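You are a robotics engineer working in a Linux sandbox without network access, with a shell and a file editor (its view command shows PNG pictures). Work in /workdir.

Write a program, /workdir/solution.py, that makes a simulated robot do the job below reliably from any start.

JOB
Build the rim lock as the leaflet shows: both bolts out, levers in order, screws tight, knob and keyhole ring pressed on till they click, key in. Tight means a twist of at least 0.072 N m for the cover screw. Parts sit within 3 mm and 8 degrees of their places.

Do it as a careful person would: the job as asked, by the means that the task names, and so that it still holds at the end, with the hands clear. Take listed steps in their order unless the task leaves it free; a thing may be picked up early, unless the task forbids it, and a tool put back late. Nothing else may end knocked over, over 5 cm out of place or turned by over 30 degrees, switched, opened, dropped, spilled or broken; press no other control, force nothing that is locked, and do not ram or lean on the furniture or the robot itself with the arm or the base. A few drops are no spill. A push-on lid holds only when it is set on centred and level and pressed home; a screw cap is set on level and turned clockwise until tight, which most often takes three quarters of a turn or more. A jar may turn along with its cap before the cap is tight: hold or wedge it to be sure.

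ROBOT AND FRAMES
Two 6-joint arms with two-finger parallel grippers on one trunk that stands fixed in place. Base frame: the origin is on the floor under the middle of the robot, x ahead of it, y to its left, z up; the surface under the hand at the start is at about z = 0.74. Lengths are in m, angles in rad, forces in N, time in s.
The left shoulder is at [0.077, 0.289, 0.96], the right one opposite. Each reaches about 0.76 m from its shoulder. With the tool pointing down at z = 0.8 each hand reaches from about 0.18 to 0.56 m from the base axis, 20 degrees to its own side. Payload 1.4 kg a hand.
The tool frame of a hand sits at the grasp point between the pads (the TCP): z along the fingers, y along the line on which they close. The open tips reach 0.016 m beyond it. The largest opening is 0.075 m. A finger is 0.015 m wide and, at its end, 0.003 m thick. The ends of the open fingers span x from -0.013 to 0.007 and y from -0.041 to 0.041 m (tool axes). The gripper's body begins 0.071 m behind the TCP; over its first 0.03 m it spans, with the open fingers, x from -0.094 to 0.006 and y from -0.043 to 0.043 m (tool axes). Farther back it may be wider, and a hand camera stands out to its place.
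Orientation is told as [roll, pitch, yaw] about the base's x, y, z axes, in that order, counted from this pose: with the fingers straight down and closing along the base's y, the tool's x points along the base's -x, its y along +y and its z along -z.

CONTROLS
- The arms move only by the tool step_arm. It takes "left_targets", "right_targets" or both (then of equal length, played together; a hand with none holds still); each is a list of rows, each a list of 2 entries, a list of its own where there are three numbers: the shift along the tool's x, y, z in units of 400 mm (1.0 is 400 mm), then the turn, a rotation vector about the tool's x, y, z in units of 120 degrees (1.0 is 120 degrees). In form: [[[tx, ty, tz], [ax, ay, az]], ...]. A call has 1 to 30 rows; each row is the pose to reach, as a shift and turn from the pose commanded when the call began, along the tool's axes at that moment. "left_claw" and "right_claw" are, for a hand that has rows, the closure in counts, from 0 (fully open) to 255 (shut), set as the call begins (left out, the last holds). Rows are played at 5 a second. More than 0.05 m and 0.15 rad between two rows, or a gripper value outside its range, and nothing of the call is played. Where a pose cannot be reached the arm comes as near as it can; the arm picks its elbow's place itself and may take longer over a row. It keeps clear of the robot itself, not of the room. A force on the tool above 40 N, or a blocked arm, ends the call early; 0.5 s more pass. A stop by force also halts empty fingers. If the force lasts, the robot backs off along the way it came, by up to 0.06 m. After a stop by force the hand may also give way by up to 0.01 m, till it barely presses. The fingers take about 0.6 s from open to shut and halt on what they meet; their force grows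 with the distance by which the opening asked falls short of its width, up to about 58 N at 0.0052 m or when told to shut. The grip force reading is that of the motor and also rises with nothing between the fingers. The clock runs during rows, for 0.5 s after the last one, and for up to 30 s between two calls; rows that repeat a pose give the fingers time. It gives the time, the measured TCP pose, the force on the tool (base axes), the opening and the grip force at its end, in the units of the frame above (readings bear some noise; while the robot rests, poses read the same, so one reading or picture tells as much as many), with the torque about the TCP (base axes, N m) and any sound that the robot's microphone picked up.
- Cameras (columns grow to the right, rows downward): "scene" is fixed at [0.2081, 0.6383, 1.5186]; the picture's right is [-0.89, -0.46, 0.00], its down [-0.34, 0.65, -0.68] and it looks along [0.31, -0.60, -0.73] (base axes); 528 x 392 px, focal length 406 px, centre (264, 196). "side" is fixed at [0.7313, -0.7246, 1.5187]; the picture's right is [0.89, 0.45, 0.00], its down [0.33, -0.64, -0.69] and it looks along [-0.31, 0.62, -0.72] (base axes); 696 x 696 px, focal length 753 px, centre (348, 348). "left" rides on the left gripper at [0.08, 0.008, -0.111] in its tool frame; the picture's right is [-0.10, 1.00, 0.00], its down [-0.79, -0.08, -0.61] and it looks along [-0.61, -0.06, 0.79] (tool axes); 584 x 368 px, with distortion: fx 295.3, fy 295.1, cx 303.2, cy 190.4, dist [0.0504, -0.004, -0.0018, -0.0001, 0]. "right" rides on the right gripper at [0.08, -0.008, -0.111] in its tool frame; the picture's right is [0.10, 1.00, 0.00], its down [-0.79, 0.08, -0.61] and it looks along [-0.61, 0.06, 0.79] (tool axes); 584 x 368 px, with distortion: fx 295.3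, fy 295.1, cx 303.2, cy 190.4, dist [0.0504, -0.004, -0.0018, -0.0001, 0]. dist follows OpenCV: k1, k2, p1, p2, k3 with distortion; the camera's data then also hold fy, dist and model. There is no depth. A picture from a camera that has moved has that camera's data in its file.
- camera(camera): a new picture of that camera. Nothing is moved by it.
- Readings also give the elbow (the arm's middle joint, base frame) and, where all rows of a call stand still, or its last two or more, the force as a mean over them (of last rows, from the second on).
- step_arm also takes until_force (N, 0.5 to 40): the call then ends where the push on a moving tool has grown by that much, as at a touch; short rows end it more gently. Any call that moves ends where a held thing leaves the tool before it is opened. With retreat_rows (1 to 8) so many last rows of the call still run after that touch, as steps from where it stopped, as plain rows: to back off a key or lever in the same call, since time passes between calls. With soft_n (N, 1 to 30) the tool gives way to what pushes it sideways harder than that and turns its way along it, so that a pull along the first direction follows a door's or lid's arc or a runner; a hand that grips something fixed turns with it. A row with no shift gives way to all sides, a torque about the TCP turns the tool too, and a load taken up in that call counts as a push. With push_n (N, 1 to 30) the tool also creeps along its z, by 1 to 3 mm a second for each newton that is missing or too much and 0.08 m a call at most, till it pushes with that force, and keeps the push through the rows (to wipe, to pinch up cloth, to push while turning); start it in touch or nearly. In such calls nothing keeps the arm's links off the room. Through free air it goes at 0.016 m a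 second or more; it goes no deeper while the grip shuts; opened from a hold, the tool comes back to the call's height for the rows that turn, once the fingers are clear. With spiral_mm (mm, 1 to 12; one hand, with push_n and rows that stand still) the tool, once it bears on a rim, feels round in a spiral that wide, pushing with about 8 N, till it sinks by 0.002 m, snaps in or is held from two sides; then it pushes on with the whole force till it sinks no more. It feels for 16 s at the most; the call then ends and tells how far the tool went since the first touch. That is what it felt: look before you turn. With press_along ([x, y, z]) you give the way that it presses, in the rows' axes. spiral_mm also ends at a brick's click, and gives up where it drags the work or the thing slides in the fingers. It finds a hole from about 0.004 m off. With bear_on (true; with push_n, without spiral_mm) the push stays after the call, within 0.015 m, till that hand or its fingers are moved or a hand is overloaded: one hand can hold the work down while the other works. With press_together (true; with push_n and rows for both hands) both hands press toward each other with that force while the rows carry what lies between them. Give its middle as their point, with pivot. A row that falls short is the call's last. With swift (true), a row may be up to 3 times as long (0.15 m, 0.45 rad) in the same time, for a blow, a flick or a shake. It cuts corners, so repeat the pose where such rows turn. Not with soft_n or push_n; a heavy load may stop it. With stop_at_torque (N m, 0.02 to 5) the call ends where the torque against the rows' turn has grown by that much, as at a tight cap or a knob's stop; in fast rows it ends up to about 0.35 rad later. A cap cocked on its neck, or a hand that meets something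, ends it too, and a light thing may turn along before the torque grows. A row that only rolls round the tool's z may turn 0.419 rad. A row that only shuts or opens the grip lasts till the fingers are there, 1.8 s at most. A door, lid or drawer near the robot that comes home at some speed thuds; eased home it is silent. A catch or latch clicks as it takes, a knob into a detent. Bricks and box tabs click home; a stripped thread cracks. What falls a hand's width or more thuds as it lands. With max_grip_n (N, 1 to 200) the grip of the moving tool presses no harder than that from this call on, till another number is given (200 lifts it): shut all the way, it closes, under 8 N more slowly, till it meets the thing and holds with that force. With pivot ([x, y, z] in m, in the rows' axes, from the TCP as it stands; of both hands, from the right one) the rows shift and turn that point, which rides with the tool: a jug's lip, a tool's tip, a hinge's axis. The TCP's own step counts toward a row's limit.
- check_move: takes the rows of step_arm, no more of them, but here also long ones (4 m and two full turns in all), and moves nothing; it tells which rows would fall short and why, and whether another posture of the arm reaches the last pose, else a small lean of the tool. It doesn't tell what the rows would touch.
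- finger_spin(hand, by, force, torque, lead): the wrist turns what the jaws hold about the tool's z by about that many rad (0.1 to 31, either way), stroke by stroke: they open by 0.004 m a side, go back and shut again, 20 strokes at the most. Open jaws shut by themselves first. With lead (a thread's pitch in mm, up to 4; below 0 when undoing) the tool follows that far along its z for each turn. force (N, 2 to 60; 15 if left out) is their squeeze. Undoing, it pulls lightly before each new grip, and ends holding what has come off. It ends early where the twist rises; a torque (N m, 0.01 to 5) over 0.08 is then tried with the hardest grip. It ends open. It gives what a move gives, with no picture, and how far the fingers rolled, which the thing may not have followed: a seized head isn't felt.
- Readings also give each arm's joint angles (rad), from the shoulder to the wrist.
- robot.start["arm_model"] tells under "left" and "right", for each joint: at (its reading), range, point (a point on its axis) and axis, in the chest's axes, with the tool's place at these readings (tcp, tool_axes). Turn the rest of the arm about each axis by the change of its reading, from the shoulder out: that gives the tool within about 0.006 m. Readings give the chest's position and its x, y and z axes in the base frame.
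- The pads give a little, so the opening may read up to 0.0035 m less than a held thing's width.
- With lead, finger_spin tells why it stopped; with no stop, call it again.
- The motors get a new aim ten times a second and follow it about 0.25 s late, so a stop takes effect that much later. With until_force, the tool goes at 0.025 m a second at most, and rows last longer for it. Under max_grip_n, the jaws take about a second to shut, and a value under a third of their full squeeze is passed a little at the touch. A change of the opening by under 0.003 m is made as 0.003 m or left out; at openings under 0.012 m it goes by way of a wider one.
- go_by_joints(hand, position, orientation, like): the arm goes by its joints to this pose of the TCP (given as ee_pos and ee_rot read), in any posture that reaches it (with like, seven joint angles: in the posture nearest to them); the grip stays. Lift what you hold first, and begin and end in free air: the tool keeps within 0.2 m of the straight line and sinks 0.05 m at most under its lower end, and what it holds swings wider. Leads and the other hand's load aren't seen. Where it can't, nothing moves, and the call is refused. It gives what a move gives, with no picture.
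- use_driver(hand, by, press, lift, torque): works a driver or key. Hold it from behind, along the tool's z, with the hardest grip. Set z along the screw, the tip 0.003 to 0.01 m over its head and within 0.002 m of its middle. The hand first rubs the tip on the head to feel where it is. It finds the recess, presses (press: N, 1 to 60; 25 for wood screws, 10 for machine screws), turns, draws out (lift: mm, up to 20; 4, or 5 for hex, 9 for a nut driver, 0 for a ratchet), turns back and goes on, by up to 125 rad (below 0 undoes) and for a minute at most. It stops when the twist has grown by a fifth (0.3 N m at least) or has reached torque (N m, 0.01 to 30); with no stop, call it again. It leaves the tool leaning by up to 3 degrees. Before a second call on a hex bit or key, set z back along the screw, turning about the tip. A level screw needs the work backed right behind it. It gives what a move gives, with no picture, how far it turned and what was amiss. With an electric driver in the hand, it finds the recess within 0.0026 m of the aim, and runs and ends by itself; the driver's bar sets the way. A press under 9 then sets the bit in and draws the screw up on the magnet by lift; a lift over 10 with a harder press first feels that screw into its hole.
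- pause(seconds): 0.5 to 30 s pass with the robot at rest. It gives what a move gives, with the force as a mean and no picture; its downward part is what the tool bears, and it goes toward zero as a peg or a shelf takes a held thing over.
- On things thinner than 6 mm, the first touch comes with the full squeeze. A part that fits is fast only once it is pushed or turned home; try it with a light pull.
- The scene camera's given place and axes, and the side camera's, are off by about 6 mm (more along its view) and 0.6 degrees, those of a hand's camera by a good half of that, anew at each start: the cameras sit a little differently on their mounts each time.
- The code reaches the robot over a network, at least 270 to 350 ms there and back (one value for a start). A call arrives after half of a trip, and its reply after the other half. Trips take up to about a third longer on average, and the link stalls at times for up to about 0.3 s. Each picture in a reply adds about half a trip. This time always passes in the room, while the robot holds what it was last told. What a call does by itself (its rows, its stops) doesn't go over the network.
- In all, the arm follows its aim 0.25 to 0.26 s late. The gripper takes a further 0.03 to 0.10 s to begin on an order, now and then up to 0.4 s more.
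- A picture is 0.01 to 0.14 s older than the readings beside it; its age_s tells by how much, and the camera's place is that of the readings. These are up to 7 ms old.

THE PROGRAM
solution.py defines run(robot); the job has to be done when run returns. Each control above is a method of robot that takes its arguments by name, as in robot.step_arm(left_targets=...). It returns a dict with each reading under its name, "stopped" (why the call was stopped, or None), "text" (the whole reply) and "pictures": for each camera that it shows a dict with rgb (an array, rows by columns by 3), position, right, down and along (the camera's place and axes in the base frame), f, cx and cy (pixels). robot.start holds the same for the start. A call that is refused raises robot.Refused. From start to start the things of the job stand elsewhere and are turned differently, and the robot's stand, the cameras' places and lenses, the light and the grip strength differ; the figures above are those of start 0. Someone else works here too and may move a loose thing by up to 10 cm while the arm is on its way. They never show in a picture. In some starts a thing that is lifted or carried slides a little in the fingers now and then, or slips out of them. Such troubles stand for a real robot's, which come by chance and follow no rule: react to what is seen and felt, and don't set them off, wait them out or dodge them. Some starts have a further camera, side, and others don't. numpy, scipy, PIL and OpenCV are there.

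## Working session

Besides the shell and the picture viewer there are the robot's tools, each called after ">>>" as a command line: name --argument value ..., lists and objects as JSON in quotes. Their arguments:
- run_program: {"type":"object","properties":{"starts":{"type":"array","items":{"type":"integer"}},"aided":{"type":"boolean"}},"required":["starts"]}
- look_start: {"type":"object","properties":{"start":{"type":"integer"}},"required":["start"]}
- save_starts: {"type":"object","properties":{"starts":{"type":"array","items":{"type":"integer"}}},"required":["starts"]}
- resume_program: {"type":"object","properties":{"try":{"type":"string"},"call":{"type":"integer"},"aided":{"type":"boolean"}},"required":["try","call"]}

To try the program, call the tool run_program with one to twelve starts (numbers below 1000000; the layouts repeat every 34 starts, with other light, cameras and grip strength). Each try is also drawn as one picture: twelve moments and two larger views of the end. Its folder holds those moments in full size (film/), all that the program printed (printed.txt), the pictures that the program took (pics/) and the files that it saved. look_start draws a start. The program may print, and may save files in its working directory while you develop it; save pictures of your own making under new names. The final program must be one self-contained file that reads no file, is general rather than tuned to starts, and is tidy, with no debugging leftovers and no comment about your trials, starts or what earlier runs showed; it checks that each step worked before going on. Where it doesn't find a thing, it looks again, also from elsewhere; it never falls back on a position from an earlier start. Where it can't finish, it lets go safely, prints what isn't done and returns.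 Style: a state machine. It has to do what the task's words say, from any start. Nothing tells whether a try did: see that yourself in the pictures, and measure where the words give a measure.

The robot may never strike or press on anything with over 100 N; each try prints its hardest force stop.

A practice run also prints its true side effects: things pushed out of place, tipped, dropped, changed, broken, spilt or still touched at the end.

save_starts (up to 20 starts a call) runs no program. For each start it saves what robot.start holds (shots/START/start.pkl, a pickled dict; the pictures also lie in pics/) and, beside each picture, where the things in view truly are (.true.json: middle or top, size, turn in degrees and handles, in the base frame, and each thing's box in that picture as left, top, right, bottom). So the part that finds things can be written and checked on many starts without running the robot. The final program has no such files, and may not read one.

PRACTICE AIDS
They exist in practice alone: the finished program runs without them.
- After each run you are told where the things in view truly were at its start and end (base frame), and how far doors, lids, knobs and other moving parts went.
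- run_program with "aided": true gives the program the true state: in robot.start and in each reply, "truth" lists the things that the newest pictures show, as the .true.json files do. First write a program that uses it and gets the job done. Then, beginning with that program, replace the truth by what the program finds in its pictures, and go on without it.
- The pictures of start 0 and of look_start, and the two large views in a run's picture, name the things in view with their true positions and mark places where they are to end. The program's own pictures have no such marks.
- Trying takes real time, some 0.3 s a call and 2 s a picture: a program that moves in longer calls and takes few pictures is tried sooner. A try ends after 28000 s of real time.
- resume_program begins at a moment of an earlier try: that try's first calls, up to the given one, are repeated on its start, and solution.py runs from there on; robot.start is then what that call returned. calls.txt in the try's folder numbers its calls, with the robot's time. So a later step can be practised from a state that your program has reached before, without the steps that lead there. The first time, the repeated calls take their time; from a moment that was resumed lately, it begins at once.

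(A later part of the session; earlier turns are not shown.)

>>> run_program --starts '[1052,1029,1038,1041,1043,1048,1050,1032,1049,1025,1023,1021]'

```text
start 1052: the program ran to its end; ended at 6165 s after 2268 calls; force stops 0; side effects: none; picture: runs/051_start1052/film.png
truly, at the start (base frame, m): brass deadbolt middle [0.215, 0.333, 0.749], turned -143.0 degrees; red lock lever middle [0.423, 0.176, 0.755], turned -80.0 degrees; yellow lock lever middle [0.252, 0.144, 0.755], turned -80.0 degrees; green lock lever middle [0.48, 0.186, 0.755], turned -80.0 degrees; blue lock lever middle [0.366, 0.165, 0.755], turned -80.0 degrees; white lock lever middle [0.309, 0.155, 0.755], turned -80.0 degrees; bevelled brass bolt middle [0.252, -0.127, 0.748], turned 84.0 degrees; latch spring middle [0.177, 0.03, 0.746], turned 171.0 degrees; brass follower middle [0.365, -0.217, 0.749], turned -73.0 degrees; black lock cover middle [0.466, -0.262, 0.761], turned -91.0 degrees; square spindle middle [0.46, 0.325, 0.771], turned -90.0 degrees; brass knob rose middle [0.331, 0.505, 0.744], turned 43.0 degrees; long bit key middle [0.498, -0.017, 0.743], turned -36.0 degrees; cover screw middle [0.387, 0.472, 0.744], turned -137.0 degrees; cover screw middle [0.4, 0.303, 0.744], turned -153.0 degrees; white china knob middle [0.547, 0.315, 0.764], turned 92.0 degrees
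truly, at the end (base frame, m): brass deadbolt middle [0.353, 0.031, 0.761], turned -90.0 degrees; red lock lever middle [0.352, 0.01, 0.756], turned -89.0 degrees; yellow lock lever middle [0.353, 0.01, 0.759], turned -89.0 degrees; green lock lever middle [0.351, 0.009, 0.762], turned -87.0 degrees; blue lock lever middle [0.351, 0.009, 0.765], turned -87.0 degrees; white lock lever middle [0.352, 0.009, 0.768], turned -86.0 degrees; bevelled brass bolt middle [0.403, 0.016, 0.76], turned -90.0 degrees; latch spring middle [0.18, 0.028, 0.746], turned 171.0 degrees; brass follower middle [0.394, -0.044, 0.761], turned -89.0 degrees; black lock cover middle [0.326, -0.246, 0.747], turned -78.0 degrees; square spindle middle [0.46, 0.325, 0.771], turned -90.0 degrees; brass knob rose middle [0.331, 0.505, 0.744], turned 43.0 degrees; long bit key middle [0.498, -0.017, 0.743], turned -36.0 degrees; cover screw middle [0.387, 0.472, 0.744], turned -137.0 degrees; cover screw middle [0.4, 0.303, 0.744], turned -153.0 degrees; white china knob middle [0.547, 0.315, 0.764], turned 92.0 degrees
choose: no hand can get at the spring
choose: no hand can get at the spring
choose: no hand can get at the spring
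choose: no hand can get at the spring
choose: no hand can get at the spring
choose: no hand can get at the spring
find: the spring was not found
choose: no hand can get at the spring
choose: no hand can get at the spring
choose: no hand can get at the spring
pick: something is in the way of the right hand
choose: no hand can get at the spring
Not done: spring, cover, first screw, second screw, spindle, rose, keyhole ring, knob, key
calls 2268 sim 6165 real 5575 fitted 8

start 1029: the program ran to its end; ended at 8772 s after 3403 calls; force stops 0; side effects: none; picture: runs/051_start1029/film.png
truly, at the start (base frame, m): brass deadbolt middle [0.554, -0.054, 0.749], turned 92.0 degrees; red lock lever middle [0.553, 0.09, 0.755], turned -90.0 degrees; yellow lock lever middle [0.379, 0.09, 0.755], turned -90.0 degrees; green lock lever middle [0.611, 0.09, 0.755], turned -90.0 degrees; blue lock lever middle [0.495, 0.09, 0.755], turned -90.0 degrees; white lock lever middle [0.437, 0.09, 0.755], turned -90.0 degrees; bevelled brass bolt middle [0.297, -0.055, 0.748], turned 117.0 degrees; brass follower middle [0.423, -0.517, 0.749], turned -83.0 degrees; black lock cover middle [0.463, -0.339, 0.758], turned -179.0 degrees; square spindle middle [0.499, 0.259, 0.771], turned -109.0 degrees; brass knob rose middle [0.301, 0.082, 0.744], turned -169.0 degrees; long bit key middle [0.319, 0.207, 0.743], turned 40.0 degrees; cover screw middle [0.608, -0.083, 0.744], turned -37.0 degrees; cover screw middle [0.408, 0.176, 0.743], turned 160.0 degrees; white china knob middle [0.717, 0.206, 0.764], turned 106.0 degrees; brass keyhole ring middle [0.499, -0.228, 0.744], turned 167.0 degrees
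truly, at the end (base frame, m): brass deadbolt middle [0.454, -0.069, 0.761], turned -90.0 degrees; red lock lever middle [0.454, -0.091, 0.756], turned -90.0 degrees; yellow lock lever middle [0.454, -0.091, 0.759], turned -90.0 degrees; green lock lever middle [0.454, -0.09, 0.762], turned -90.0 degrees; blue lock lever middle [0.453, -0.09, 0.765], turned -90.0 degrees; white lock lever middle [0.454, -0.091, 0.768], turned -90.0 degrees; bevelled brass bolt middle [0.503, -0.083, 0.76], turned -91.0 degrees; latch spring middle [0.463, -0.368, 0.746], turned -157.0 degrees; brass follower middle [0.494, -0.143, 0.761], turned -90.0 degrees; black lock cover middle [0.316, -0.374, 0.747], turned -77.0 degrees; square spindle middle [0.499, 0.259, 0.771], turned -109.0 degrees; brass knob rose middle [0.301, 0.082, 0.744], turned -169.0 degrees; long bit key middle [0.319, 0.207, 0.743], turned 40.0 degrees; cover screw middle [0.608, -0.082, 0.743], turned 16.0 degrees; cover screw middle [0.406, 0.247, 0.743], turned 163.0 degrees; white china knob middle [0.717, 0.206, 0.764], turned 106.0 degrees
pick: the fingers missed the green lever
pick: the spring is not where it was
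find: the spring was not found
find: the spring was not found
pick: the spring is not where it was
find: the spring was not found
find: the right hand fell short of a pose
pick: the spring is not where it was
pick: the spring is not where it was
pick: the spring is not where it was
find: the spring was not found
pick: the fingers missed the spring
pick: the fingers missed the spring
pick: the spring is not where it was
Not done: spring, cover, first screw, second screw, spindle, rose, keyhole ring, knob, key
calls 3403 sim 8772 real 7202 fitted 8

start 1038: the program ran to its end; ended at 4505 s after 1749 calls; force stops 0; side effects: none; picture: runs/051_start1038/film.png
truly, at the start (base frame, m): brass deadbolt middle [0.361, -0.162, 0.749], turned -147.0 degrees; red lock lever middle [0.535, -0.012, 0.755], turned -94.0 degrees; yellow lock lever middle [0.361, 0.0, 0.755], turned -94.0 degrees; green lock lever middle [0.593, -0.017, 0.755], turned -94.0 degrees; blue lock lever middle [0.477, -0.008, 0.755], turned -94.0 degrees; white lock lever middle [0.419, -0.004, 0.755], turned -94.0 degrees; bevelled brass bolt middle [0.349, -0.305, 0.748], turned 70.0 degrees; latch spring middle [0.609, -0.161, 0.746], turned -52.0 degrees; brass follower middle [0.339, -0.423, 0.749], turned 126.0 degrees; black lock cover middle [0.542, -0.403, 0.761], turned -83.0 degrees; square spindle middle [0.61, 0.125, 0.771], turned -90.0 degrees; brass knob rose middle [0.52, 0.173, 0.744], turned 180.0 degrees; long bit key middle [0.69, 0.109, 0.743], turned -33.0 degrees; cover screw middle [0.428, 0.083, 0.744], turned -178.0 degrees; cover screw middle [0.478, -0.095, 0.747], turned 35.0 degrees; white china knob middle [0.567, 0.34, 0.764], turned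 -110.0 degrees
truly, at the end (base frame, m): brass deadbolt middle [0.503, -0.169, 0.761], turned -90.0 degrees; red lock lever middle [0.503, -0.191, 0.756], turned -90.0 degrees; yellow lock lever middle [0.503, -0.191, 0.759], turned -90.0 degrees; green lock lever middle [0.503, -0.191, 0.762], turned -90.0 degrees; blue lock lever middle [0.503, -0.191, 0.765], turned -90.0 degrees; white lock lever middle [0.503, -0.191, 0.768], turned -91.0 degrees; bevelled brass bolt middle [0.553, -0.184, 0.76], turned -91.0 degrees; latch spring middle [0.552, -0.16, 0.762], turned 90.0 degrees; brass follower middle [0.544, -0.245, 0.761], turned -93.0 degrees; black lock cover middle [0.515, -0.2, 0.778], turned -90.0 degrees; square spindle middle [0.533, -0.244, 0.779], turned -3.0 degrees; brass knob rose middle [0.533, -0.245, 0.778], turned 148.0 degrees; long bit key middle [0.478, -0.192, 0.795], turned -90.0 degrees; cover screw middle [0.472, -0.143, 0.769], turned 66.0 degrees; cover screw middle [0.485, -0.261, 0.769], turned 114.0 degrees; white china knob middle [0.533, -0.244, 0.81], turned 54.0 degrees
fit: the spring is not in the fingers as it should be
check: the spring is not seen in its place
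pick: the first screw is not where it was
find: the first screw was not found
hand_over: the fingers missed the key
calls 1749 sim 4505 real 6360 fitted 17

start 1041: the program ran to its end; ended at 5808 s after 2191 calls; force stops 0; side effects: none; picture: runs/051_start1041/film.png
truly, at the start (base frame, m): brass deadbolt middle [0.569, -0.226, 0.749], turned -91.0 degrees; red lock lever middle [0.469, -0.052, 0.755], turned -92.0 degrees; yellow lock lever middle [0.295, -0.046, 0.755], turned -92.0 degrees; green lock lever middle [0.527, -0.055, 0.755], turned -92.0 degrees; blue lock lever middle [0.411, -0.05, 0.755], turned -92.0 degrees; white lock lever middle [0.353, -0.048, 0.755], turned -92.0 degrees; bevelled brass bolt middle [0.282, -0.229, 0.748], turned 65.0 degrees; latch spring middle [0.239, -0.419, 0.746], turned -17.0 degrees; brass follower middle [0.326, -0.4, 0.749], turned -48.0 degrees; black lock cover middle [0.553, -0.439, 0.761], turned -87.0 degrees; square spindle middle [0.502, 0.115, 0.771], turned -100.0 degrees; brass knob rose middle [0.415, 0.157, 0.744], turned 60.0 degrees; long bit key middle [0.611, 0.161, 0.743], turned 33.0 degrees; cover screw middle [0.485, 0.263, 0.744], turned -131.0 degrees; cover screw middle [0.323, 0.051, 0.744], turned 133.0 degrees; white china knob middle [0.749, 0.062, 0.764], turned 71.0 degrees
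truly, at the end (base frame, m): brass deadbolt middle [0.403, -0.169, 0.761], turned -90.0 degrees; red lock lever middle [0.404, -0.19, 0.756], turned -91.0 degrees; yellow lock lever middle [0.404, -0.191, 0.759], turned -91.0 degrees; green lock lever middle [0.404, -0.191, 0.762], turned -91.0 degrees; blue lock lever middle [0.404, -0.191, 0.765], turned -91.0 degrees; white lock lever middle [0.403, -0.191, 0.768], turned -90.0 degrees; bevelled brass bolt middle [0.452, -0.185, 0.76], turned -91.0 degrees; latch spring middle [0.452, -0.16, 0.762], turned 89.0 degrees; brass follower middle [0.444, -0.246, 0.761], turned -99.0 degrees; black lock cover middle [0.415, -0.2, 0.778], turned -90.0 degrees; brass knob rose middle [0.415, 0.157, 0.744], turned 60.0 degrees; long bit key middle [0.611, 0.161, 0.743], turned 33.0 degrees; cover screw middle [0.372, -0.142, 0.769], turned 122.0 degrees; white china knob middle [0.749, 0.062, 0.764], turned 71.0 degrees; brass keyhole ring middle [0.445, -0.468, 0.744], turned -139.0 degrees; rim lock body middle [0.415, -0.2, 0.762], turned -90.0 degrees
fit: the spindle sits badly in the fingers
pick: the spindle is not where it was
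check: the spindle is not seen in its place
find: the right hand fell short of a pose
drag: the spindle is not where it was
pick: the fingers missed the spindle
find: the left hand fell short of a pose
calls 2191 sim 5807 real 10336 fitted 12

start 1043: the program ran to its end; ended at 3795 s after 1543 calls; force stops 0; side effects: none; picture: runs/051_start1043/film.png
truly, at the start (base frame, m): brass deadbolt middle [0.342, 0.028, 0.749], turned -5.0 degrees; red lock lever middle [0.529, 0.118, 0.755], turned -87.0 degrees; yellow lock lever middle [0.355, 0.11, 0.755], turned -87.0 degrees; green lock lever middle [0.587, 0.121, 0.755], turned -87.0 degrees; blue lock lever middle [0.471, 0.116, 0.755], turned -87.0 degrees; white lock lever middle [0.413, 0.113, 0.755], turned -87.0 degrees; bevelled brass bolt middle [0.372, -0.326, 0.748], turned -135.0 degrees; latch spring middle [0.43, -0.22, 0.746], turned 70.0 degrees; brass follower middle [0.41, -0.17, 0.749], turned 108.0 degrees; black lock cover middle [0.572, -0.219, 0.759], turned 173.0 degrees; square spindle middle [0.579, 0.248, 0.771], turned -79.0 degrees; brass knob rose middle [0.77, 0.309, 0.744], turned 28.0 degrees; long bit key middle [0.415, -0.039, 0.747], turned 73.0 degrees; cover screw middle [0.561, 0.43, 0.744], turned -122.0 degrees; cover screw middle [0.661, 0.403, 0.744], turned -108.0 degrees; white china knob middle [0.479, 0.288, 0.764], turned 67.0 degrees
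truly, at the end (base frame, m): brass deadbolt middle [0.503, -0.02, 0.761], turned -90.0 degrees; red lock lever middle [0.503, -0.04, 0.756], turned -89.0 degrees; yellow lock lever middle [0.503, -0.04, 0.759], turned -90.0 degrees; green lock lever middle [0.503, -0.041, 0.762], turned -90.0 degrees; blue lock lever middle [0.504, -0.04, 0.765], turned -90.0 degrees; white lock lever middle [0.504, -0.041, 0.768], turned -90.0 degrees; bevelled brass bolt middle [0.554, -0.033, 0.76], turned -89.0 degrees; latch spring middle [0.554, -0.009, 0.762], turned 92.0 degrees; brass follower middle [0.544, -0.094, 0.761], turned -91.0 degrees; black lock cover middle [0.515, -0.049, 0.778], turned -90.0 degrees; square spindle middle [0.533, -0.094, 0.779], turned -91.0 degrees; brass knob rose middle [0.534, -0.093, 0.778], turned 6.0 degrees; long bit key middle [0.478, -0.039, 0.795], turned -88.0 degrees; cover screw middle [0.485, -0.11, 0.769], turned 146.0 degrees; white china knob middle [0.533, -0.094, 0.81], turned 52.0 degrees; brass keyhole ring middle [0.478, -0.041, 0.778], turned 152.0 degrees
check: the follower is not seen in its place
pick: the spring is not where it was
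calls 1543 sim 3794 real 6773 fitted 17

start 1048: the program ran to its end; ended at 2100 s after 788 calls; force stops 0; side effects: none; picture: runs/051_start1048/film.png
truly, at the start (base frame, m): brass deadbolt middle [0.35, 0.202, 0.749], turned -83.0 degrees; red lock lever middle [0.603, 0.09, 0.755], turned -90.0 degrees; yellow lock lever middle [0.429, 0.09, 0.755], turned -90.0 degrees; green lock lever middle [0.661, 0.09, 0.755], turned -90.0 degrees; blue lock lever middle [0.545, 0.09, 0.755], turned -90.0 degrees; white lock lever middle [0.487, 0.09, 0.755], turned -90.0 degrees; bevelled brass bolt middle [0.445, -0.233, 0.748], turned 3.0 degrees; latch spring middle [0.521, -0.428, 0.746], turned 18.0 degrees; brass follower middle [0.418, -0.319, 0.749], turned 123.0 degrees; black lock cover middle [0.626, -0.314, 0.761], turned -161.0 degrees; square spindle middle [0.548, 0.215, 0.771], turned -88.0 degrees; brass knob rose middle [0.786, 0.159, 0.744], turned -14.0 degrees; long bit key middle [0.445, 0.171, 0.743], turned -91.0 degrees; cover screw middle [0.644, -0.032, 0.744], turned 97.0 degrees; cover screw middle [0.486, 0.343, 0.744], turned 111.0 degrees; white china knob middle [0.439, 0.265, 0.764], turned 141.0 degrees
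truly, at the end (base frame, m): brass deadbolt middle [0.502, -0.069, 0.761], turned -90.0 degrees; red lock lever middle [0.502, -0.09, 0.756], turned -89.0 degrees; yellow lock lever middle [0.502, -0.09, 0.759], turned -90.0 degrees; green lock lever middle [0.61, 0.166, 0.741], turned -127.0 degrees; blue lock lever middle [0.543, 0.092, 0.755], turned -90.0 degrees; white lock lever middle [0.485, 0.092, 0.755], turned -90.0 degrees; bevelled brass bolt middle [0.445, -0.233, 0.748], turned 3.0 degrees; latch spring middle [0.521, -0.428, 0.746], turned 18.0 degrees; brass follower middle [0.418, -0.319, 0.749], turned 123.0 degrees; black lock cover middle [0.626, -0.314, 0.761], turned -161.0 degrees; square spindle middle [0.541, 0.223, 0.771], turned -90.0 degrees; brass knob rose middle [0.786, 0.159, 0.744], turned -14.0 degrees; long bit key middle [0.445, 0.171, 0.743], turned -91.0 degrees; cover screw middle [0.644, -0.032, 0.744], turned 97.0 degrees; cover screw middle [0.486, 0.343, 0.744], turned 111.0 degrees; white china knob middle [0.439, 0.265, 0.764], turned 141.0 degrees
pick: the fingers missed the red lever
pick: the fingers missed the red lever
pick: the fingers missed the green lever
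pick: something is in the way of the left hand
pick: the fingers missed the green lever
pick: the fingers missed the green lever
pick: the fingers missed the green lever
pick: something is in the way of the left hand
pick: the fingers missed the green lever
pick: the fingers missed the green lever
pick: something is in the way of the left hand
pick: the fingers missed the green lever
Not done: green lever, blue lever, white lever, latch, follower, spring, cover, first screw, second screw, spindle, rose, keyhole ring, knob, key
calls 788 sim 2100 real 2465 fitted 3

start 1050: the program ran to its end; ended at 9626 s after 3677 calls; force stops 1, the hardest at 40 N; side effects: rim screw1 on the floor; picture: runs/051_start1050/film.png
truly, at the start (base frame, m): brass deadbolt middle [0.365, -0.076, 0.749], turned 40.0 degrees; red lock lever middle [0.567, 0.067, 0.755], turned -94.0 degrees; yellow lock lever middle [0.394, 0.079, 0.755], turned -94.0 degrees; green lock lever middle [0.625, 0.063, 0.755], turned -94.0 degrees; blue lock lever middle [0.51, 0.071, 0.755], turned -94.0 degrees; white lock lever middle [0.452, 0.075, 0.755], turned -94.0 degrees; bevelled brass bolt middle [0.514, -0.222, 0.748], turned 176.0 degrees; latch spring middle [0.621, -0.175, 0.746], turned -87.0 degrees; brass follower middle [0.371, -0.283, 0.749], turned -128.0 degrees; black lock cover middle [0.568, -0.344, 0.761], turned -91.0 degrees; square spindle middle [0.617, 0.223, 0.771], turned -94.0 degrees; brass knob rose middle [0.757, 0.223, 0.744], turned 103.0 degrees; long bit key middle [0.456, 0.297, 0.743], turned -82.0 degrees; cover screw middle [0.541, 0.261, 0.744], turned 74.0 degrees; cover screw middle [0.491, 0.345, 0.744], turned 148.0 degrees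; white china knob middle [0.63, 0.381, 0.764], turned 113.0 degrees
truly, at the end (base frame, m): brass deadbolt middle [0.503, -0.069, 0.761], turned -90.0 degrees; red lock lever middle [0.503, -0.09, 0.756], turned -90.0 degrees; yellow lock lever middle [0.503, -0.09, 0.759], turned -90.0 degrees; green lock lever middle [0.503, -0.09, 0.762], turned -91.0 degrees; blue lock lever middle [0.504, -0.09, 0.765], turned -91.0 degrees; white lock lever middle [0.503, -0.091, 0.768], turned -91.0 degrees; bevelled brass bolt middle [0.553, -0.08, 0.76], turned -91.0 degrees; latch spring middle [0.553, -0.06, 0.762], turned -91.0 degrees; brass follower middle [0.544, -0.143, 0.761], turned -88.0 degrees; black lock cover middle [0.516, -0.1, 0.778], turned -90.0 degrees; square spindle middle [0.617, 0.223, 0.771], turned -94.0 degrees; brass knob rose middle [0.757, 0.223, 0.744], turned 103.0 degrees; long bit key middle [0.456, 0.297, 0.743], turned -82.0 degrees; cover screw middle [0.485, -0.16, 0.769], turned -130.0 degrees; white china knob middle [0.63, 0.381, 0.764], turned 113.0 degrees; brass keyhole ring middle [0.475, -0.326, 0.744], turned 75.0 degrees
pick: the fingers missed the green lever
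pick: something is in the way of the left hand
pick: the green lever is not where it was
fit: the latch sits badly in the fingers
check: the spring is not seen in its place
fit: stopped in row 2 (right hand): the force on the tool passed its limit at 40 N (the readings are from after the stop); the commanded pose is now the measured one
pick: something is in the way of the right hand
choose: no hand can get at the spring
check: the spring is not seen in its place
solution.py:3014: RuntimeWarning: invalid value encountered in arccos
  p = job.plan; tilt = lambda T: '%.0f°' % np.degrees(np.arccos(-T[2, 2]))
find: the second screw was not found
pick: the fingers missed the second screw
pick: the fingers missed the second screw
pick: the fingers missed the second screw
find: the second screw was not found
pick: the second screw is not where it was
find: the second screw was not found
pick: the fingers missed the second screw
find: the second screw was not found
find: the second screw was not found
find: the right hand fell short of a pose
drag: the second screw is not where it was
Not done: second screw, spindle, rose, keyhole ring, knob, key
calls 3677 sim 9626 real 9308 fitted 11

start 1032: the program ran to its end; ended at 3616 s after 1383 calls; force stops 0; side effects: none; picture: runs/051_start1032/film.png
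truly, at the start (base frame, m): brass deadbolt middle [0.33, -0.192, 0.749], turned -112.0 degrees; red lock lever middle [0.578, -0.023, 0.755], turned -94.0 degrees; yellow lock lever middle [0.404, -0.012, 0.755], turned -94.0 degrees; green lock lever middle [0.636, -0.026, 0.755], turned -94.0 degrees; blue lock lever middle [0.52, -0.019, 0.755], turned -94.0 degrees; white lock lever middle [0.462, -0.016, 0.755], turned -94.0 degrees; bevelled brass bolt middle [0.399, -0.341, 0.748], turned 92.0 degrees; latch spring middle [0.479, -0.314, 0.746], turned 95.0 degrees; brass follower middle [0.448, -0.42, 0.749], turned -170.0 degrees; black lock cover middle [0.538, -0.406, 0.757], turned -89.0 degrees; square spindle middle [0.653, 0.149, 0.771], turned -102.0 degrees; brass knob rose middle [0.62, -0.185, 0.744], turned 6.0 degrees; long bit key middle [0.655, 0.063, 0.743], turned 95.0 degrees; cover screw middle [0.437, 0.106, 0.744], turned 121.0 degrees; cover screw middle [0.35, 0.053, 0.744], turned -65.0 degrees; white china knob middle [0.545, 0.316, 0.764], turned -58.0 degrees
truly, at the end (base frame, m): brass deadbolt middle [0.503, -0.171, 0.761], turned -90.0 degrees; red lock lever middle [0.503, -0.191, 0.756], turned -90.0 degrees; yellow lock lever middle [0.503, -0.191, 0.759], turned -90.0 degrees; green lock lever middle [0.503, -0.191, 0.762], turned -90.0 degrees; blue lock lever middle [0.502, -0.191, 0.765], turned -87.0 degrees; white lock lever middle [0.503, -0.191, 0.768], turned -89.0 degrees; bevelled brass bolt middle [0.553, -0.183, 0.76], turned -91.0 degrees; latch spring middle [0.553, -0.16, 0.762], turned -89.0 degrees; brass follower middle [0.544, -0.245, 0.761], turned -92.0 degrees; black lock cover middle [0.516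, -0.201, 0.778], turned -90.0 degrees; square spindle middle [0.533, -0.245, 0.779], turned -1.0 degrees; brass knob rose middle [0.533, -0.245, 0.778], turned 5.0 degrees; long bit key middle [0.479, -0.193, 0.795], turned -90.0 degrees; cover screw middle [0.485, -0.26, 0.769], turned -173.0 degrees; cover screw middle [0.472, -0.142, 0.769], turned 151.0 degrees; white china knob middle [0.533, -0.245, 0.81], turned -177.0 degrees
pick: the deadbolt is not where it was
press_home: the keyhole ring did not click
calls 1383 sim 3615 real 7109 fitted 17

start 1049: the program ran to its end; ended at 2924 s after 1189 calls; force stops 0; side effects: none; picture: runs/051_start1049/film.png
truly, at the start (base frame, m): brass deadbolt middle [0.32, 0.12, 0.749], turned 159.0 degrees; red lock lever middle [0.565, 0.262, 0.755], turned -91.0 degrees; yellow lock lever middle [0.391, 0.264, 0.755], turned -91.0 degrees; green lock lever middle [0.623, 0.261, 0.755], turned -91.0 degrees; blue lock lever middle [0.507, 0.263, 0.755], turned -91.0 degrees; white lock lever middle [0.449, 0.263, 0.755], turned -91.0 degrees; bevelled brass bolt middle [0.364, -0.137, 0.748], turned -107.0 degrees; latch spring middle [0.287, 0.045, 0.746], turned -176.0 degrees; brass follower middle [0.579, 0.139, 0.749], turned 8.0 degrees; black lock cover middle [0.519, -0.137, 0.761], turned 57.0 degrees; square spindle middle [0.453, 0.415, 0.771], turned -97.0 degrees; brass knob rose middle [0.317, 0.354, 0.744], turned -13.0 degrees; long bit key middle [0.582, 0.412, 0.743], turned -38.0 degrees; cover screw middle [0.65, 0.44, 0.744], turned -121.0 degrees; cover screw middle [0.341, 0.489, 0.744], turned -40.0 degrees; white china knob middle [0.283, 0.201, 0.764],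 turned -20.0 degrees
truly, at the end (base frame, m): brass deadbolt middle [0.453, 0.13, 0.761], turned -90.0 degrees; red lock lever middle [0.452, 0.109, 0.756], turned -89.0 degrees; yellow lock lever middle [0.453, 0.109, 0.759], turned -89.0 degrees; green lock lever middle [0.453, 0.11, 0.762], turned -90.0 degrees; blue lock lever middle [0.454, 0.109, 0.765], turned -90.0 degrees; white lock lever middle [0.454, 0.109, 0.768], turned -90.0 degrees; bevelled brass bolt middle [0.503, 0.118, 0.76], turned -90.0 degrees; latch spring middle [0.505, 0.14, 0.762], turned -90.0 degrees; brass follower middle [0.494, 0.056, 0.761], turned -90.0 degrees; black lock cover middle [0.466, 0.1, 0.778], turned -90.0 degrees; square spindle middle [0.483, 0.055, 0.779], turned -89.0 degrees; brass knob rose middle [0.484, 0.056, 0.778], turned 120.0 degrees; long bit key middle [0.428, 0.11, 0.795], turned -89.0 degrees; cover screw middle [0.435, 0.04, 0.769], turned 143.0 degrees; cover screw middle [0.422, 0.158, 0.769], turned 73.0 degrees; white china knob middle [0.483, 0.055, 0.81], turned 159.0 degrees
fit: stopped in row 5 (left hand): the held thing left the tool; the commanded pose is now the measured one
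check: the spring is not seen in its place
calls 1189 sim 2924 real 5169 fitted 17

start 1025: the program ran to its end; ended at 6471 s after 2521 calls; force stops 0; side effects: none; picture: runs/051_start1025/film.png
truly, at the start (base frame, m): brass deadbolt middle [0.289, 0.027, 0.749], turned 95.0 degrees; red lock lever middle [0.567, 0.082, 0.755], turned -86.0 degrees; yellow lock lever middle [0.394, 0.069, 0.755], turned -86.0 degrees; green lock lever middle [0.625, 0.086, 0.755], turned -86.0 degrees; blue lock lever middle [0.509, 0.078, 0.755], turned -86.0 degrees; white lock lever middle [0.452, 0.074, 0.755], turned -86.0 degrees; bevelled brass bolt middle [0.318, -0.366, 0.748], turned -78.0 degrees; latch spring middle [0.652, -0.236, 0.746], turned 68.0 degrees; brass follower middle [0.296, -0.193, 0.749], turned -138.0 degrees; black lock cover middle [0.461, -0.295, 0.759], turned 90.0 degrees; square spindle middle [0.518, 0.245, 0.771], turned -117.0 degrees; brass knob rose middle [0.695, 0.214, 0.744], turned 76.0 degrees; long bit key middle [0.628, -0.124, 0.743], turned 49.0 degrees; cover screw middle [0.3, 0.3, 0.744], turned -93.0 degrees; cover screw middle [0.368, 0.327, 0.744], turned 144.0 degrees; white china knob middle [0.704, 0.306, 0.764], turned -164.0 degrees
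truly, at the end (base frame, m): brass deadbolt middle [0.452, -0.069, 0.761], turned -90.0 degrees; red lock lever middle [0.452, -0.09, 0.756], turned -90.0 degrees; yellow lock lever middle [0.393, 0.07, 0.755], turned -86.0 degrees; green lock lever middle [0.625, 0.087, 0.755], turned -86.0 degrees; blue lock lever middle [0.509, 0.078, 0.755], turned -86.0 degrees; white lock lever middle [0.452, 0.074, 0.755], turned -86.0 degrees; bevelled brass bolt middle [0.318, -0.366, 0.748], turned -78.0 degrees; latch spring middle [0.652, -0.236, 0.746], turned 68.0 degrees; brass follower middle [0.296, -0.193, 0.749], turned -138.0 degrees; black lock cover middle [0.308, -0.023, 0.747], turned -80.0 degrees; square spindle middle [0.518, 0.245, 0.771], turned -117.0 degrees; brass knob rose middle [0.695, 0.214, 0.744], turned 76.0 degrees; long bit key middle [0.628, -0.124, 0.743], turned 49.0 degrees; cover screw middle [0.3, 0.3, 0.744], turned -93.0 degrees; cover screw middle [0.368, 0.327, 0.744], turned 144.0 degrees; white china knob middle [0.704, 0.306, 0.764], turned -164.0 degrees
pick: stopped in row 6 (right hand): the held thing left the tool; the commanded pose is now the measured one
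find: the yellow lever was not found
find: the yellow lever was not found
find: the yellow lever was not found
find: the yellow lever was not found
find: the yellow lever was not found
find: the yellow lever was not found
find: the yellow lever was not found
find: the yellow lever was not found
find: the yellow lever was not found
drag: the yellow lever is not where it was
find: the yellow lever was not found
find: the yellow lever was not found
Not done: yellow lever, green lever, blue lever, white lever, latch, follower, spring, cover, first screw, second screw, spindle, rose, keyhole ring, knob, key
calls 2521 sim 6470 real 5491 fitted 2

start 1023: the program ran to its end; ended at 1869 s after 760 calls; force stops 0; side effects: none; picture: runs/051_start1023/film.png
truly, at the start (base frame, m): brass deadbolt middle [0.269, -0.391, 0.749], turned 41.0 degrees; red lock lever middle [0.503, 0.04, 0.755], turned -90.0 degrees; yellow lock lever middle [0.329, 0.04, 0.755], turned -90.0 degrees; green lock lever middle [0.561, 0.04, 0.755], turned -90.0 degrees; blue lock lever middle [0.445, 0.04, 0.755], turned -90.0 degrees; white lock lever middle [0.387, 0.04, 0.755], turned -90.0 degrees; bevelled brass bolt middle [0.262, -0.28, 0.748], turned 9.0 degrees; latch spring middle [0.264, -0.194, 0.746], turned -27.0 degrees; brass follower middle [0.434, -0.474, 0.749], turned 102.0 degrees; black lock cover middle [0.534, -0.311, 0.761], turned 175.0 degrees; square spindle middle [0.419, 0.213, 0.771], turned -124.0 degrees; brass knob rose middle [0.293, -0.113, 0.744], turned -136.0 degrees; long bit key middle [0.561, -0.067, 0.743], turned -4.0 degrees; cover screw middle [0.646, 0.178, 0.744], turned 65.0 degrees; white china knob middle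 [0.286, 0.333, 0.764], turned -150.0 degrees; brass keyhole ring middle [0.544, -0.169, 0.744], turned 113.0 degrees
truly, at the end (base frame, m): brass deadbolt middle [0.404, -0.12, 0.761], turned -90.0 degrees; red lock lever middle [0.404, -0.141, 0.756], turned -90.0 degrees; yellow lock lever middle [0.404, -0.141, 0.759], turned -92.0 degrees; green lock lever middle [0.404, -0.141, 0.762], turned -90.0 degrees; blue lock lever middle [0.404, -0.14, 0.765], turned -90.0 degrees; white lock lever middle [0.404, -0.14, 0.768], turned -90.0 degrees; bevelled brass bolt middle [0.454, -0.131, 0.76], turned -90.0 degrees; latch spring middle [0.454, -0.107, 0.762], turned 90.0 degrees; brass follower middle [0.445, -0.194, 0.761], turned -90.0 degrees; black lock cover middle [0.534, -0.311, 0.761], turned 175.0 degrees; square spindle middle [0.419, 0.213, 0.771], turned -124.0 degrees; brass knob rose middle [0.293, -0.113, 0.744], turned -136.0 degrees; long bit key middle [0.561, -0.067, 0.743], turned -4.0 degrees; cover screw middle [0.646, 0.178, 0.744], turned 65.0 degrees; white china knob middle [0.286, 0.333, 0.764], turned -150.0 degrees; brass keyhole ring middle [0.544, -0.169, 0.744], turned 113.0 degrees
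fit: stopped in row 11 (right hand): the held thing left the tool; the commanded pose is now the measured one
check: the spring is not seen in its place
choose: no hand can get at the spring
choose: no hand can get at the spring
choose: no hand can get at the spring
choose: no hand can get at the spring
choose: no hand can get at the spring
choose: no hand can get at the spring
choose: no hand can get at the spring
choose: no hand can get at the spring
choose: no hand can get at the spring
choose: no hand can get at the spring
choose: no hand can get at the spring
choose: no hand can get at the spring
Not done: spring, cover, first screw, second screw, spindle, rose, keyhole ring, knob, key
calls 760 sim 1869 real 2569 fitted 8

start 1021: the program ran to its end; ended at 3455 s after 1308 calls; force stops 0; side effects: none; picture: runs/051_start1021/film.png
truly, at the start (base frame, m): brass deadbolt middle [0.278, -0.04, 0.749], turned -103.0 degrees; red lock lever middle [0.562, 0.1, 0.755], turned -90.0 degrees; yellow lock lever middle [0.388, 0.101, 0.755], turned -90.0 degrees; green lock lever middle [0.62, 0.1, 0.755], turned -90.0 degrees; blue lock lever middle [0.504, 0.1, 0.755], turned -90.0 degrees; white lock lever middle [0.446, 0.1, 0.755], turned -90.0 degrees; bevelled brass bolt middle [0.332, -0.354, 0.748], turned 124.0 degrees; latch spring middle [0.624, -0.333, 0.746], turned -140.0 degrees; brass follower middle [0.282, -0.243, 0.749], turned -103.0 degrees; black lock cover middle [0.509, -0.34, 0.761], turned 120.0 degrees; square spindle middle [0.56, 0.225, 0.771], turned -90.0 degrees; brass knob rose middle [0.29, 0.127, 0.744], turned -21.0 degrees; long bit key middle [0.584, 0.009, 0.743], turned -172.0 degrees;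 cover screw middle [0.666, -0.105, 0.744], turned -72.0 degrees; cover screw middle [0.618, 0.269, 0.744], turned 100.0 degrees; white china knob middle [0.456, 0.336, 0.764], turned 130.0 degrees
truly, at the end (base frame, m): brass deadbolt middle [0.454, -0.069, 0.761], turned -90.0 degrees; red lock lever middle [0.454, -0.09, 0.756], turned -91.0 degrees; yellow lock lever middle [0.454, -0.09, 0.759], turned -90.0 degrees; green lock lever middle [0.455, -0.09, 0.762], turned -93.0 degrees; blue lock lever middle [0.454, -0.09, 0.765], turned -92.0 degrees; white lock lever middle [0.454, -0.09, 0.768], turned -90.0 degrees; bevelled brass bolt middle [0.503, -0.084, 0.76], turned -91.0 degrees; latch spring middle [0.504, -0.06, 0.762], turned -88.0 degrees; brass follower middle [0.495, -0.143, 0.761], turned -86.0 degrees; black lock cover middle [0.466, -0.099, 0.778], turned -90.0 degrees; square spindle middle [0.484, -0.144, 0.779], turned -176.0 degrees; brass knob rose middle [0.484, -0.143, 0.778], turned 145.0 degrees; long bit key middle [0.429, -0.092, 0.795], turned -90.0 degrees; cover screw middle [0.435, -0.159, 0.769], turned 144.0 degrees; cover screw middle [0.422, -0.041, 0.769], turned 110.0 degrees; white china knob middle [0.484, -0.144, 0.81], turned 131.0 degrees
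fit: stopped in row 5 (right hand): the held thing left the tool; the commanded pose is now the measured one
pick: the fingers missed the green lever
pick: stopped in row 5 (left hand): the held thing left the tool; the commanded pose is now the measured one
calls 1308 sim 3455 real 6116 fitted 17
```

```bash
cd /workdir && export OMP_NUM_THREADS=1 && cat tools/story.py | head -30; grep -v "travel\|opening\|track\|ease" runs/051_start1023/log.txt | sed -n '/== choose spring/,$p' | cut -c1-220 | head -60
```

```text
"""story.py RUN…: per part, the time taken and what happened"""
import sys,re,os
for run in sys.argv[1:]:
    L=open(f'/workdir/runs/{os.path.basename(run)}/log.txt').read().split('\n'); print('##',run); part=None; t0=0; notes=[]; tot={}; last=None
    for l in L:
        m=re.match(r' *(\d+) +([\d.]+) (.*)',l)
        if not m: continue
        c,t,s=int(m[1]),float(m[2]),m[3]
        if s.startswith('== '):
            st=s.split()[1]; p=s[4+len(st):s.index(' (real')]
            if last: tot[last[0]]=tot.get(last[0],0)+t-last[1]
            last=(st,t)
            if p!=part:
                if notes!=['direct'] and part: print(' ',part,'%.0f s:'%(t-t0),' '.join(notes))
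                part,t0,notes=p,t,[]
        elif 'plan ' in s and 'cost' in s: notes.append(re.search(r'(direct|relay|handover|drag)',s)[1])
        elif s.startswith('SETBACK'): notes.append('!%d:%s'%(c,re.sub(r"SETBACK (\w+).*Setback\(.(.*).\)",r'\1:\2',s).replace(' is not ',' not ').replace('the ','').replace(part,'')[:34].replace(' ','_')))
    print(' ',part,'%.0f s:'%(t-t0),' '.join(notes)); print('  ',{k:round(v) for k,v in tot.items() if v>20})
 502 1276.2 == choose spring (real 1989 s, cpu 216 s, 321 MB)
 502 1276.2    plan right cost 1.4 width 12 at [268.1 -194.5 746.0] tilt 15° direct
 502 1276.2 == pick spring (real 1989 s, cpu 217 s, 321 MB)
 511 1296.5     landed in 2 [-0.3 0.1 -0.0][-0.0 0.2 -0.1] ()
 518 1306.9 == fit spring (real 2012 s, cpu 217 s, 321 MB)
 526 1331.1      tap [0.0 0.0] rim 12.5 swing 2.0 -> [0.1 0.7 11.1]
 527 1337.6      tap [0.0 0.0] rim 11.1 swing 3.5 -> [0.3 1.0 8.0]
 528 1340.4      push -> [0.3 2.0 3.0]
 529 1343.2      push -> [0.3 1.5 2.7]
 529 1343.2     FEEL spring True calls 4 [0.3 1.5 2.7][-0.0 -0.2 -0.1]
 532 1348.1 == fasten spring (real 2073 s, cpu 218 s, 321 MB)
 532 1348.1 == check spring (real 2073 s, cpu 218 s, 321 MB)
 540 1367.5    CONVINCING spring score 0.88 agreement 0.63
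 540 1367.5 SETBACK check spring Setback('the spring is not seen in its place')
 540 1367.5 == recover spring (real 2087 s, cpu 219 s, 321 MB)
 543 1372.7 == find spring (real 2090 s, cpu 219 s, 321 MB)
 552 1389.0    suspects [458.0 -108.7] [344.0 7.3] last [457.3 -107.2 762.8]
 552 1389.0    EXAMINE [458.0 -108.7 752.0]
 558 1398.8    CONVINCING spring score 0.79 agreement 0.33
 558 1398.8    fits 0.78 0.79 0.73 0.73 0.78 0.78 0.79 0.74 0.74 views [546, 549, 552, 555, 558] -> True [('0.82', '[458.3 -107.4 757.2]', [-0.4, 0.92, -0.06])]
 558 1398.8 == choose spring (real 2120 s, cpu 227 s, 321 MB)
 558 1398.8 SETBACK choose spring Setback('no hand can get at the spring')
 558 1398.8 == recover spring (real 2128 s, cpu 232 s, 321 MB)
 561 1414.5 == find spring (real 2136 s, cpu 232 s, 321 MB)
 570 1430.7    suspects [458.0 -106.2] [344.0 5.8] [202.0 -388.2] last [458.3 -107.4 757.2]
 570 1430.7    EXAMINE [458.0 -106.2 752.0]
 576 1440.3    CONVINCING spring score 0.75 agreement 0.32
 576 1440.3    fits 0.64 0.64 0.64 0.75 0.65 0.64 0.65 0.64 0.71 views [564, 567, 570, 573, 576] -> True [('0.74', '[458.2 -107.8 757.2]', [0.2, 0.98, -0.02])]
 576 1440.3 == choose spring (real 2166 s, cpu 240 s, 321 MB)
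 576 1440.3 SETBACK choose spring Setback('no hand can get at the spring')
 576 1440.3 == recover spring (real 2175 s, cpu 244 s, 321 MB)
 579 1456.0 == find spring (real 2183 s, cpu 244 s, 321 MB)
 588 1472.2    suspects [458.0 -106.6] [344.0 5.4] [202.0 -388.6] last [458.2 -107.8 757.2]
 588 1472.2    EXAMINE [458.0 -106.6 752.0]
 594 1482.0    CONVINCING spring score 0.81 agreement 0.31
 594 1482.0    fits 0.74 0.64 0.81 0.73 0.70 0.73 0.75 0.74 0.56 0.75 views [582, 585, 588, 591, 594] -> True [('0.76', '[457.5 -107.8 760.3]', [-0.32, 0.94, 0.06])]
 594 1482.0 == choose spring (real 2207 s, cpu 252 s, 321 MB)
 594 1482.0 SETBACK choose spring Setback('no hand can get at the spring')
 594 1482.0 == recover spring (real 2212 s, cpu 256 s, 321 MB)
 597 1497.1 == find spring (real 2220 s, cpu 256 s, 321 MB)
 606 1513.3    suspects [458.0 -103.1] [414.0 -149.1] [342.0 4.9] [200.0 -389.1] last [457.5 -107.8 760.3]
 606 1513.3    EXAMINE [458.0 -103.1 752.0]
 612 1522.8    CONVINCING spring score 0.76 agreement 0.32
 612 1522.8    fits 0.70 0.63 0.59 0.75 0.63 0.70 0.70 0.71 0.66 0.76 views [600, 603, 606, 609, 612] -> True [('0.67', '[457.6 -107.7 758.9]', [-0.45, 0.89, 0.08])]
 612 1522.8 == choose spring (real 2246 s, cpu 264 s, 321 MB)
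 612 1522.8 SETBACK choose spring Setback('no hand can get at the spring')
 612 1522.8 == recover spring (real 2251 s, cpu 268 s, 321 MB)
 615 1537.9 == find spring (real 2258 s, cpu 268 s, 321 MB)
 624 1554.0    suspects [458.0 -108.1] [344.0 5.9] last [457.6 -107.7 758.9]
 624 1554.0    EXAMINE [458.0 -108.1 752.0]
 630 1563.6    CONVINCING spring score 0.72 agreement 0.29
 630 1563.6    fits 0.61 0.60 0.60 0.62 0.61 0.69 0.67 0.72 views [618, 621, 624, 627, 630] -> True [('0.63', '[458.3 -107.8 756.7]', [-0.57, 0.82, -0.01])]
 630 1563.6 == choose spring (real 2282 s, cpu 275 s, 321 MB)
 630 1563.6 SETBACK choose spring Setback('no hand can get at the spring')
 630 1563.6 == recover spring (real 2290 s, cpu 279 s, 321 MB)
 633 1578.5 == find spring (real 2297 s, cpu 279 s, 321 MB)
 642 1594.6    suspects [458.0 -108.6] [342.0 5.4] last [458.3 -107.8 756.7]
 642 1594.6    EXAMINE [458.0 -108.6 752.0]
 648 1604.3    CONVINCING spring score 0.75 agreement 0.30
 648 1604.3    fits 0.71 0.75 0.69 0.71 0.71 0.71 0.71 0.63 0.71 views [636, 639, 642, 645, 648] -> True [('0.66', '[458.2 -107.8 756.8]', [-0.17, 0.98, 0.02])]
```

```bash
cd /workdir && export OMP_NUM_THREADS=1 && grep -h -B1 "CONVINCING spring" runs/05[1]*/log.txt runs/047*/log.txt | grep "track v\[.*,.*SPRING" | cut -c1-130; timeout 200 python3 tools/partlog.py spring 051_start10{38,41,43,50,32,49,21,23} | cut -c1-220
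```

```text
 643 1660.7    track v[640, 643] SPRING score 0.38 moved [-0.9 0.1 0.1][1.2 0.0 -1.5]
 540 1367.5    track v[537, 540] SPRING score 0.88 moved [0.7 3.5 1.2][3.4 0.1 3.4]
 558 1424.5    track v[555, 558] SPRING score 0.50 moved [-0.4 0.6 0.7][-0.3 -0.0 0.4]
 569 1412.9    track v[566, 569] SPRING score 0.48 moved [-1.7 1.4 6.1][-2.4 -0.2 4.4]
 488 1258.5    track v[485, 488] SPRING score 0.28 moved [-0.2 1.0 -1.4][-0.5 0.0 -0.5]
 595 1541.8    track v[591, 595] SPRING score 0.41 moved [0.5 0.7 1.2][-0.9 -0.0 0.7]
 551 1315.3    track v[548, 551] SPRING score 0.41 moved [-0.9 -0.1 5.9][5.2 -0.3 1.9]
 610 1453.0    track v[607, 610] SPRING score 0.46 moved [-0.2 -0.0 -0.7][0.5 -0.0 0.4]
 696 1752.6    track v[693, 696] SPRING score 0.67 moved [-0.7 -2.3 4.9][4.3 0.1 -0.0]
 906 2334.2    track v[903, 906] SPRING score 0.52 moved [-0.5 4.7 -0.1][2.8 0.3 10.4]
 748 1940.6    track v[745, 748] SPRING score 0.77 moved [-0.3 -0.8 -0.4][0.7 -0.0 -0.7]
 559 1336.0    track v[556, 559] SPRING score 0.51 moved [-0.1 0.4 -1.2][1.2 -0.0 -0.6]
 589 1509.1    track v[586, 589] SPRING score 0.24 moved [0.2 0.1 2.6][1.2 0.0 -0.1]
 556 1443.2    track v[553, 556] SPRING score 0.48 moved [0.7 0.8 -0.8][0.9 -0.0 -0.2]
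 801 2027.6    track v[798, 801] SPRING score 0.63 moved [0.4 1.1 0.8][1.8 -0.0 -0.5]
 523 1413.0    track v[520, 523] SPRING score 0.24 moved [0.5 0.4 1.3][0.2 0.0 0.4]
 659 1681.4    track v[656, 659] SPRING score 0.63 moved [1.1 -0.3 0.3][1.2 0.0 0.9]
 595 1482.7    track v[592, 595] SPRING score 0.46 moved [-0.9 0.8 0.7][0.0 0.0 -0.2]
 531 1424.6    track v[528, 531] SPRING score 0.42 moved [-0.2 0.9 0.8][0.7 0.0 0.9]
051_start1038 
   500 r w12 38° direct .68 .43 .15 .15 .07 ! the fingers as it should be 
   533 r w12 22° direct .54 .35(1,3°) .25 .57(1,3°) .16(0,3°) .90 T2 z2.5 !ing is not seen in its place
051_start1041 
   451 r w12 15° direct .40 .21 .24 .28 .25 .14 T4 z3.6
051_start1043 
   529 r w12 37° direct .00 !e spring is not where it was 
   556 r w12 37° direct .51(5,2°) .35 .35 .23 .47 .49 T5 z5.4
051_start1050 
   633 r w27 30° relay .69 .49 .24 .52 
   659 r w12 23° direct .32(3,4°) .34 .27 .16 .61 .78 T2 z1.8 !ing is not seen in its place 
   718 r w12 16° direct .83 .65 .78 .87 .80 .66 F5 z7.1 .45 !pose is now the measured one 
   782 r w12 24° direct .78 .72 !in the way of the right hand !o hand can get at the spring 
   839 r w12 26° relay .92 .90 .52 .80 
   870 r w12 23° direct .43(4,3°) .40 .32 .33 .78 .86 T3 z3.3 !ing is not seen in its place
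051_start1032 
   523 r w12 0° direct .36 .49 .39 .29 .90 .89 T2 z2.1
051_start1049 
   515 l w12 8° direct .29 .37(2,1°) .48 .49 .84 .85 T3 z2.8 !ing is not seen in its place 
   571 l w12 7° direct .28(0,3°) .11 .11 .97 .86 .78 T2 z2.4
051_start1021 
   603 r w12 30° direct .46(1,3°) .36(1,4°) .50 .51 .95 .71 T4 z3.1
051_start1023 
   502 r w12 15° direct .54 .50 .24 .30 .45 .33 T4 z2.7 !ing is not seen in its place !o hand can get at the spring !o hand can get at the spring !o hand can get at the spring !o hand can get at the spring !o hand can ge
```

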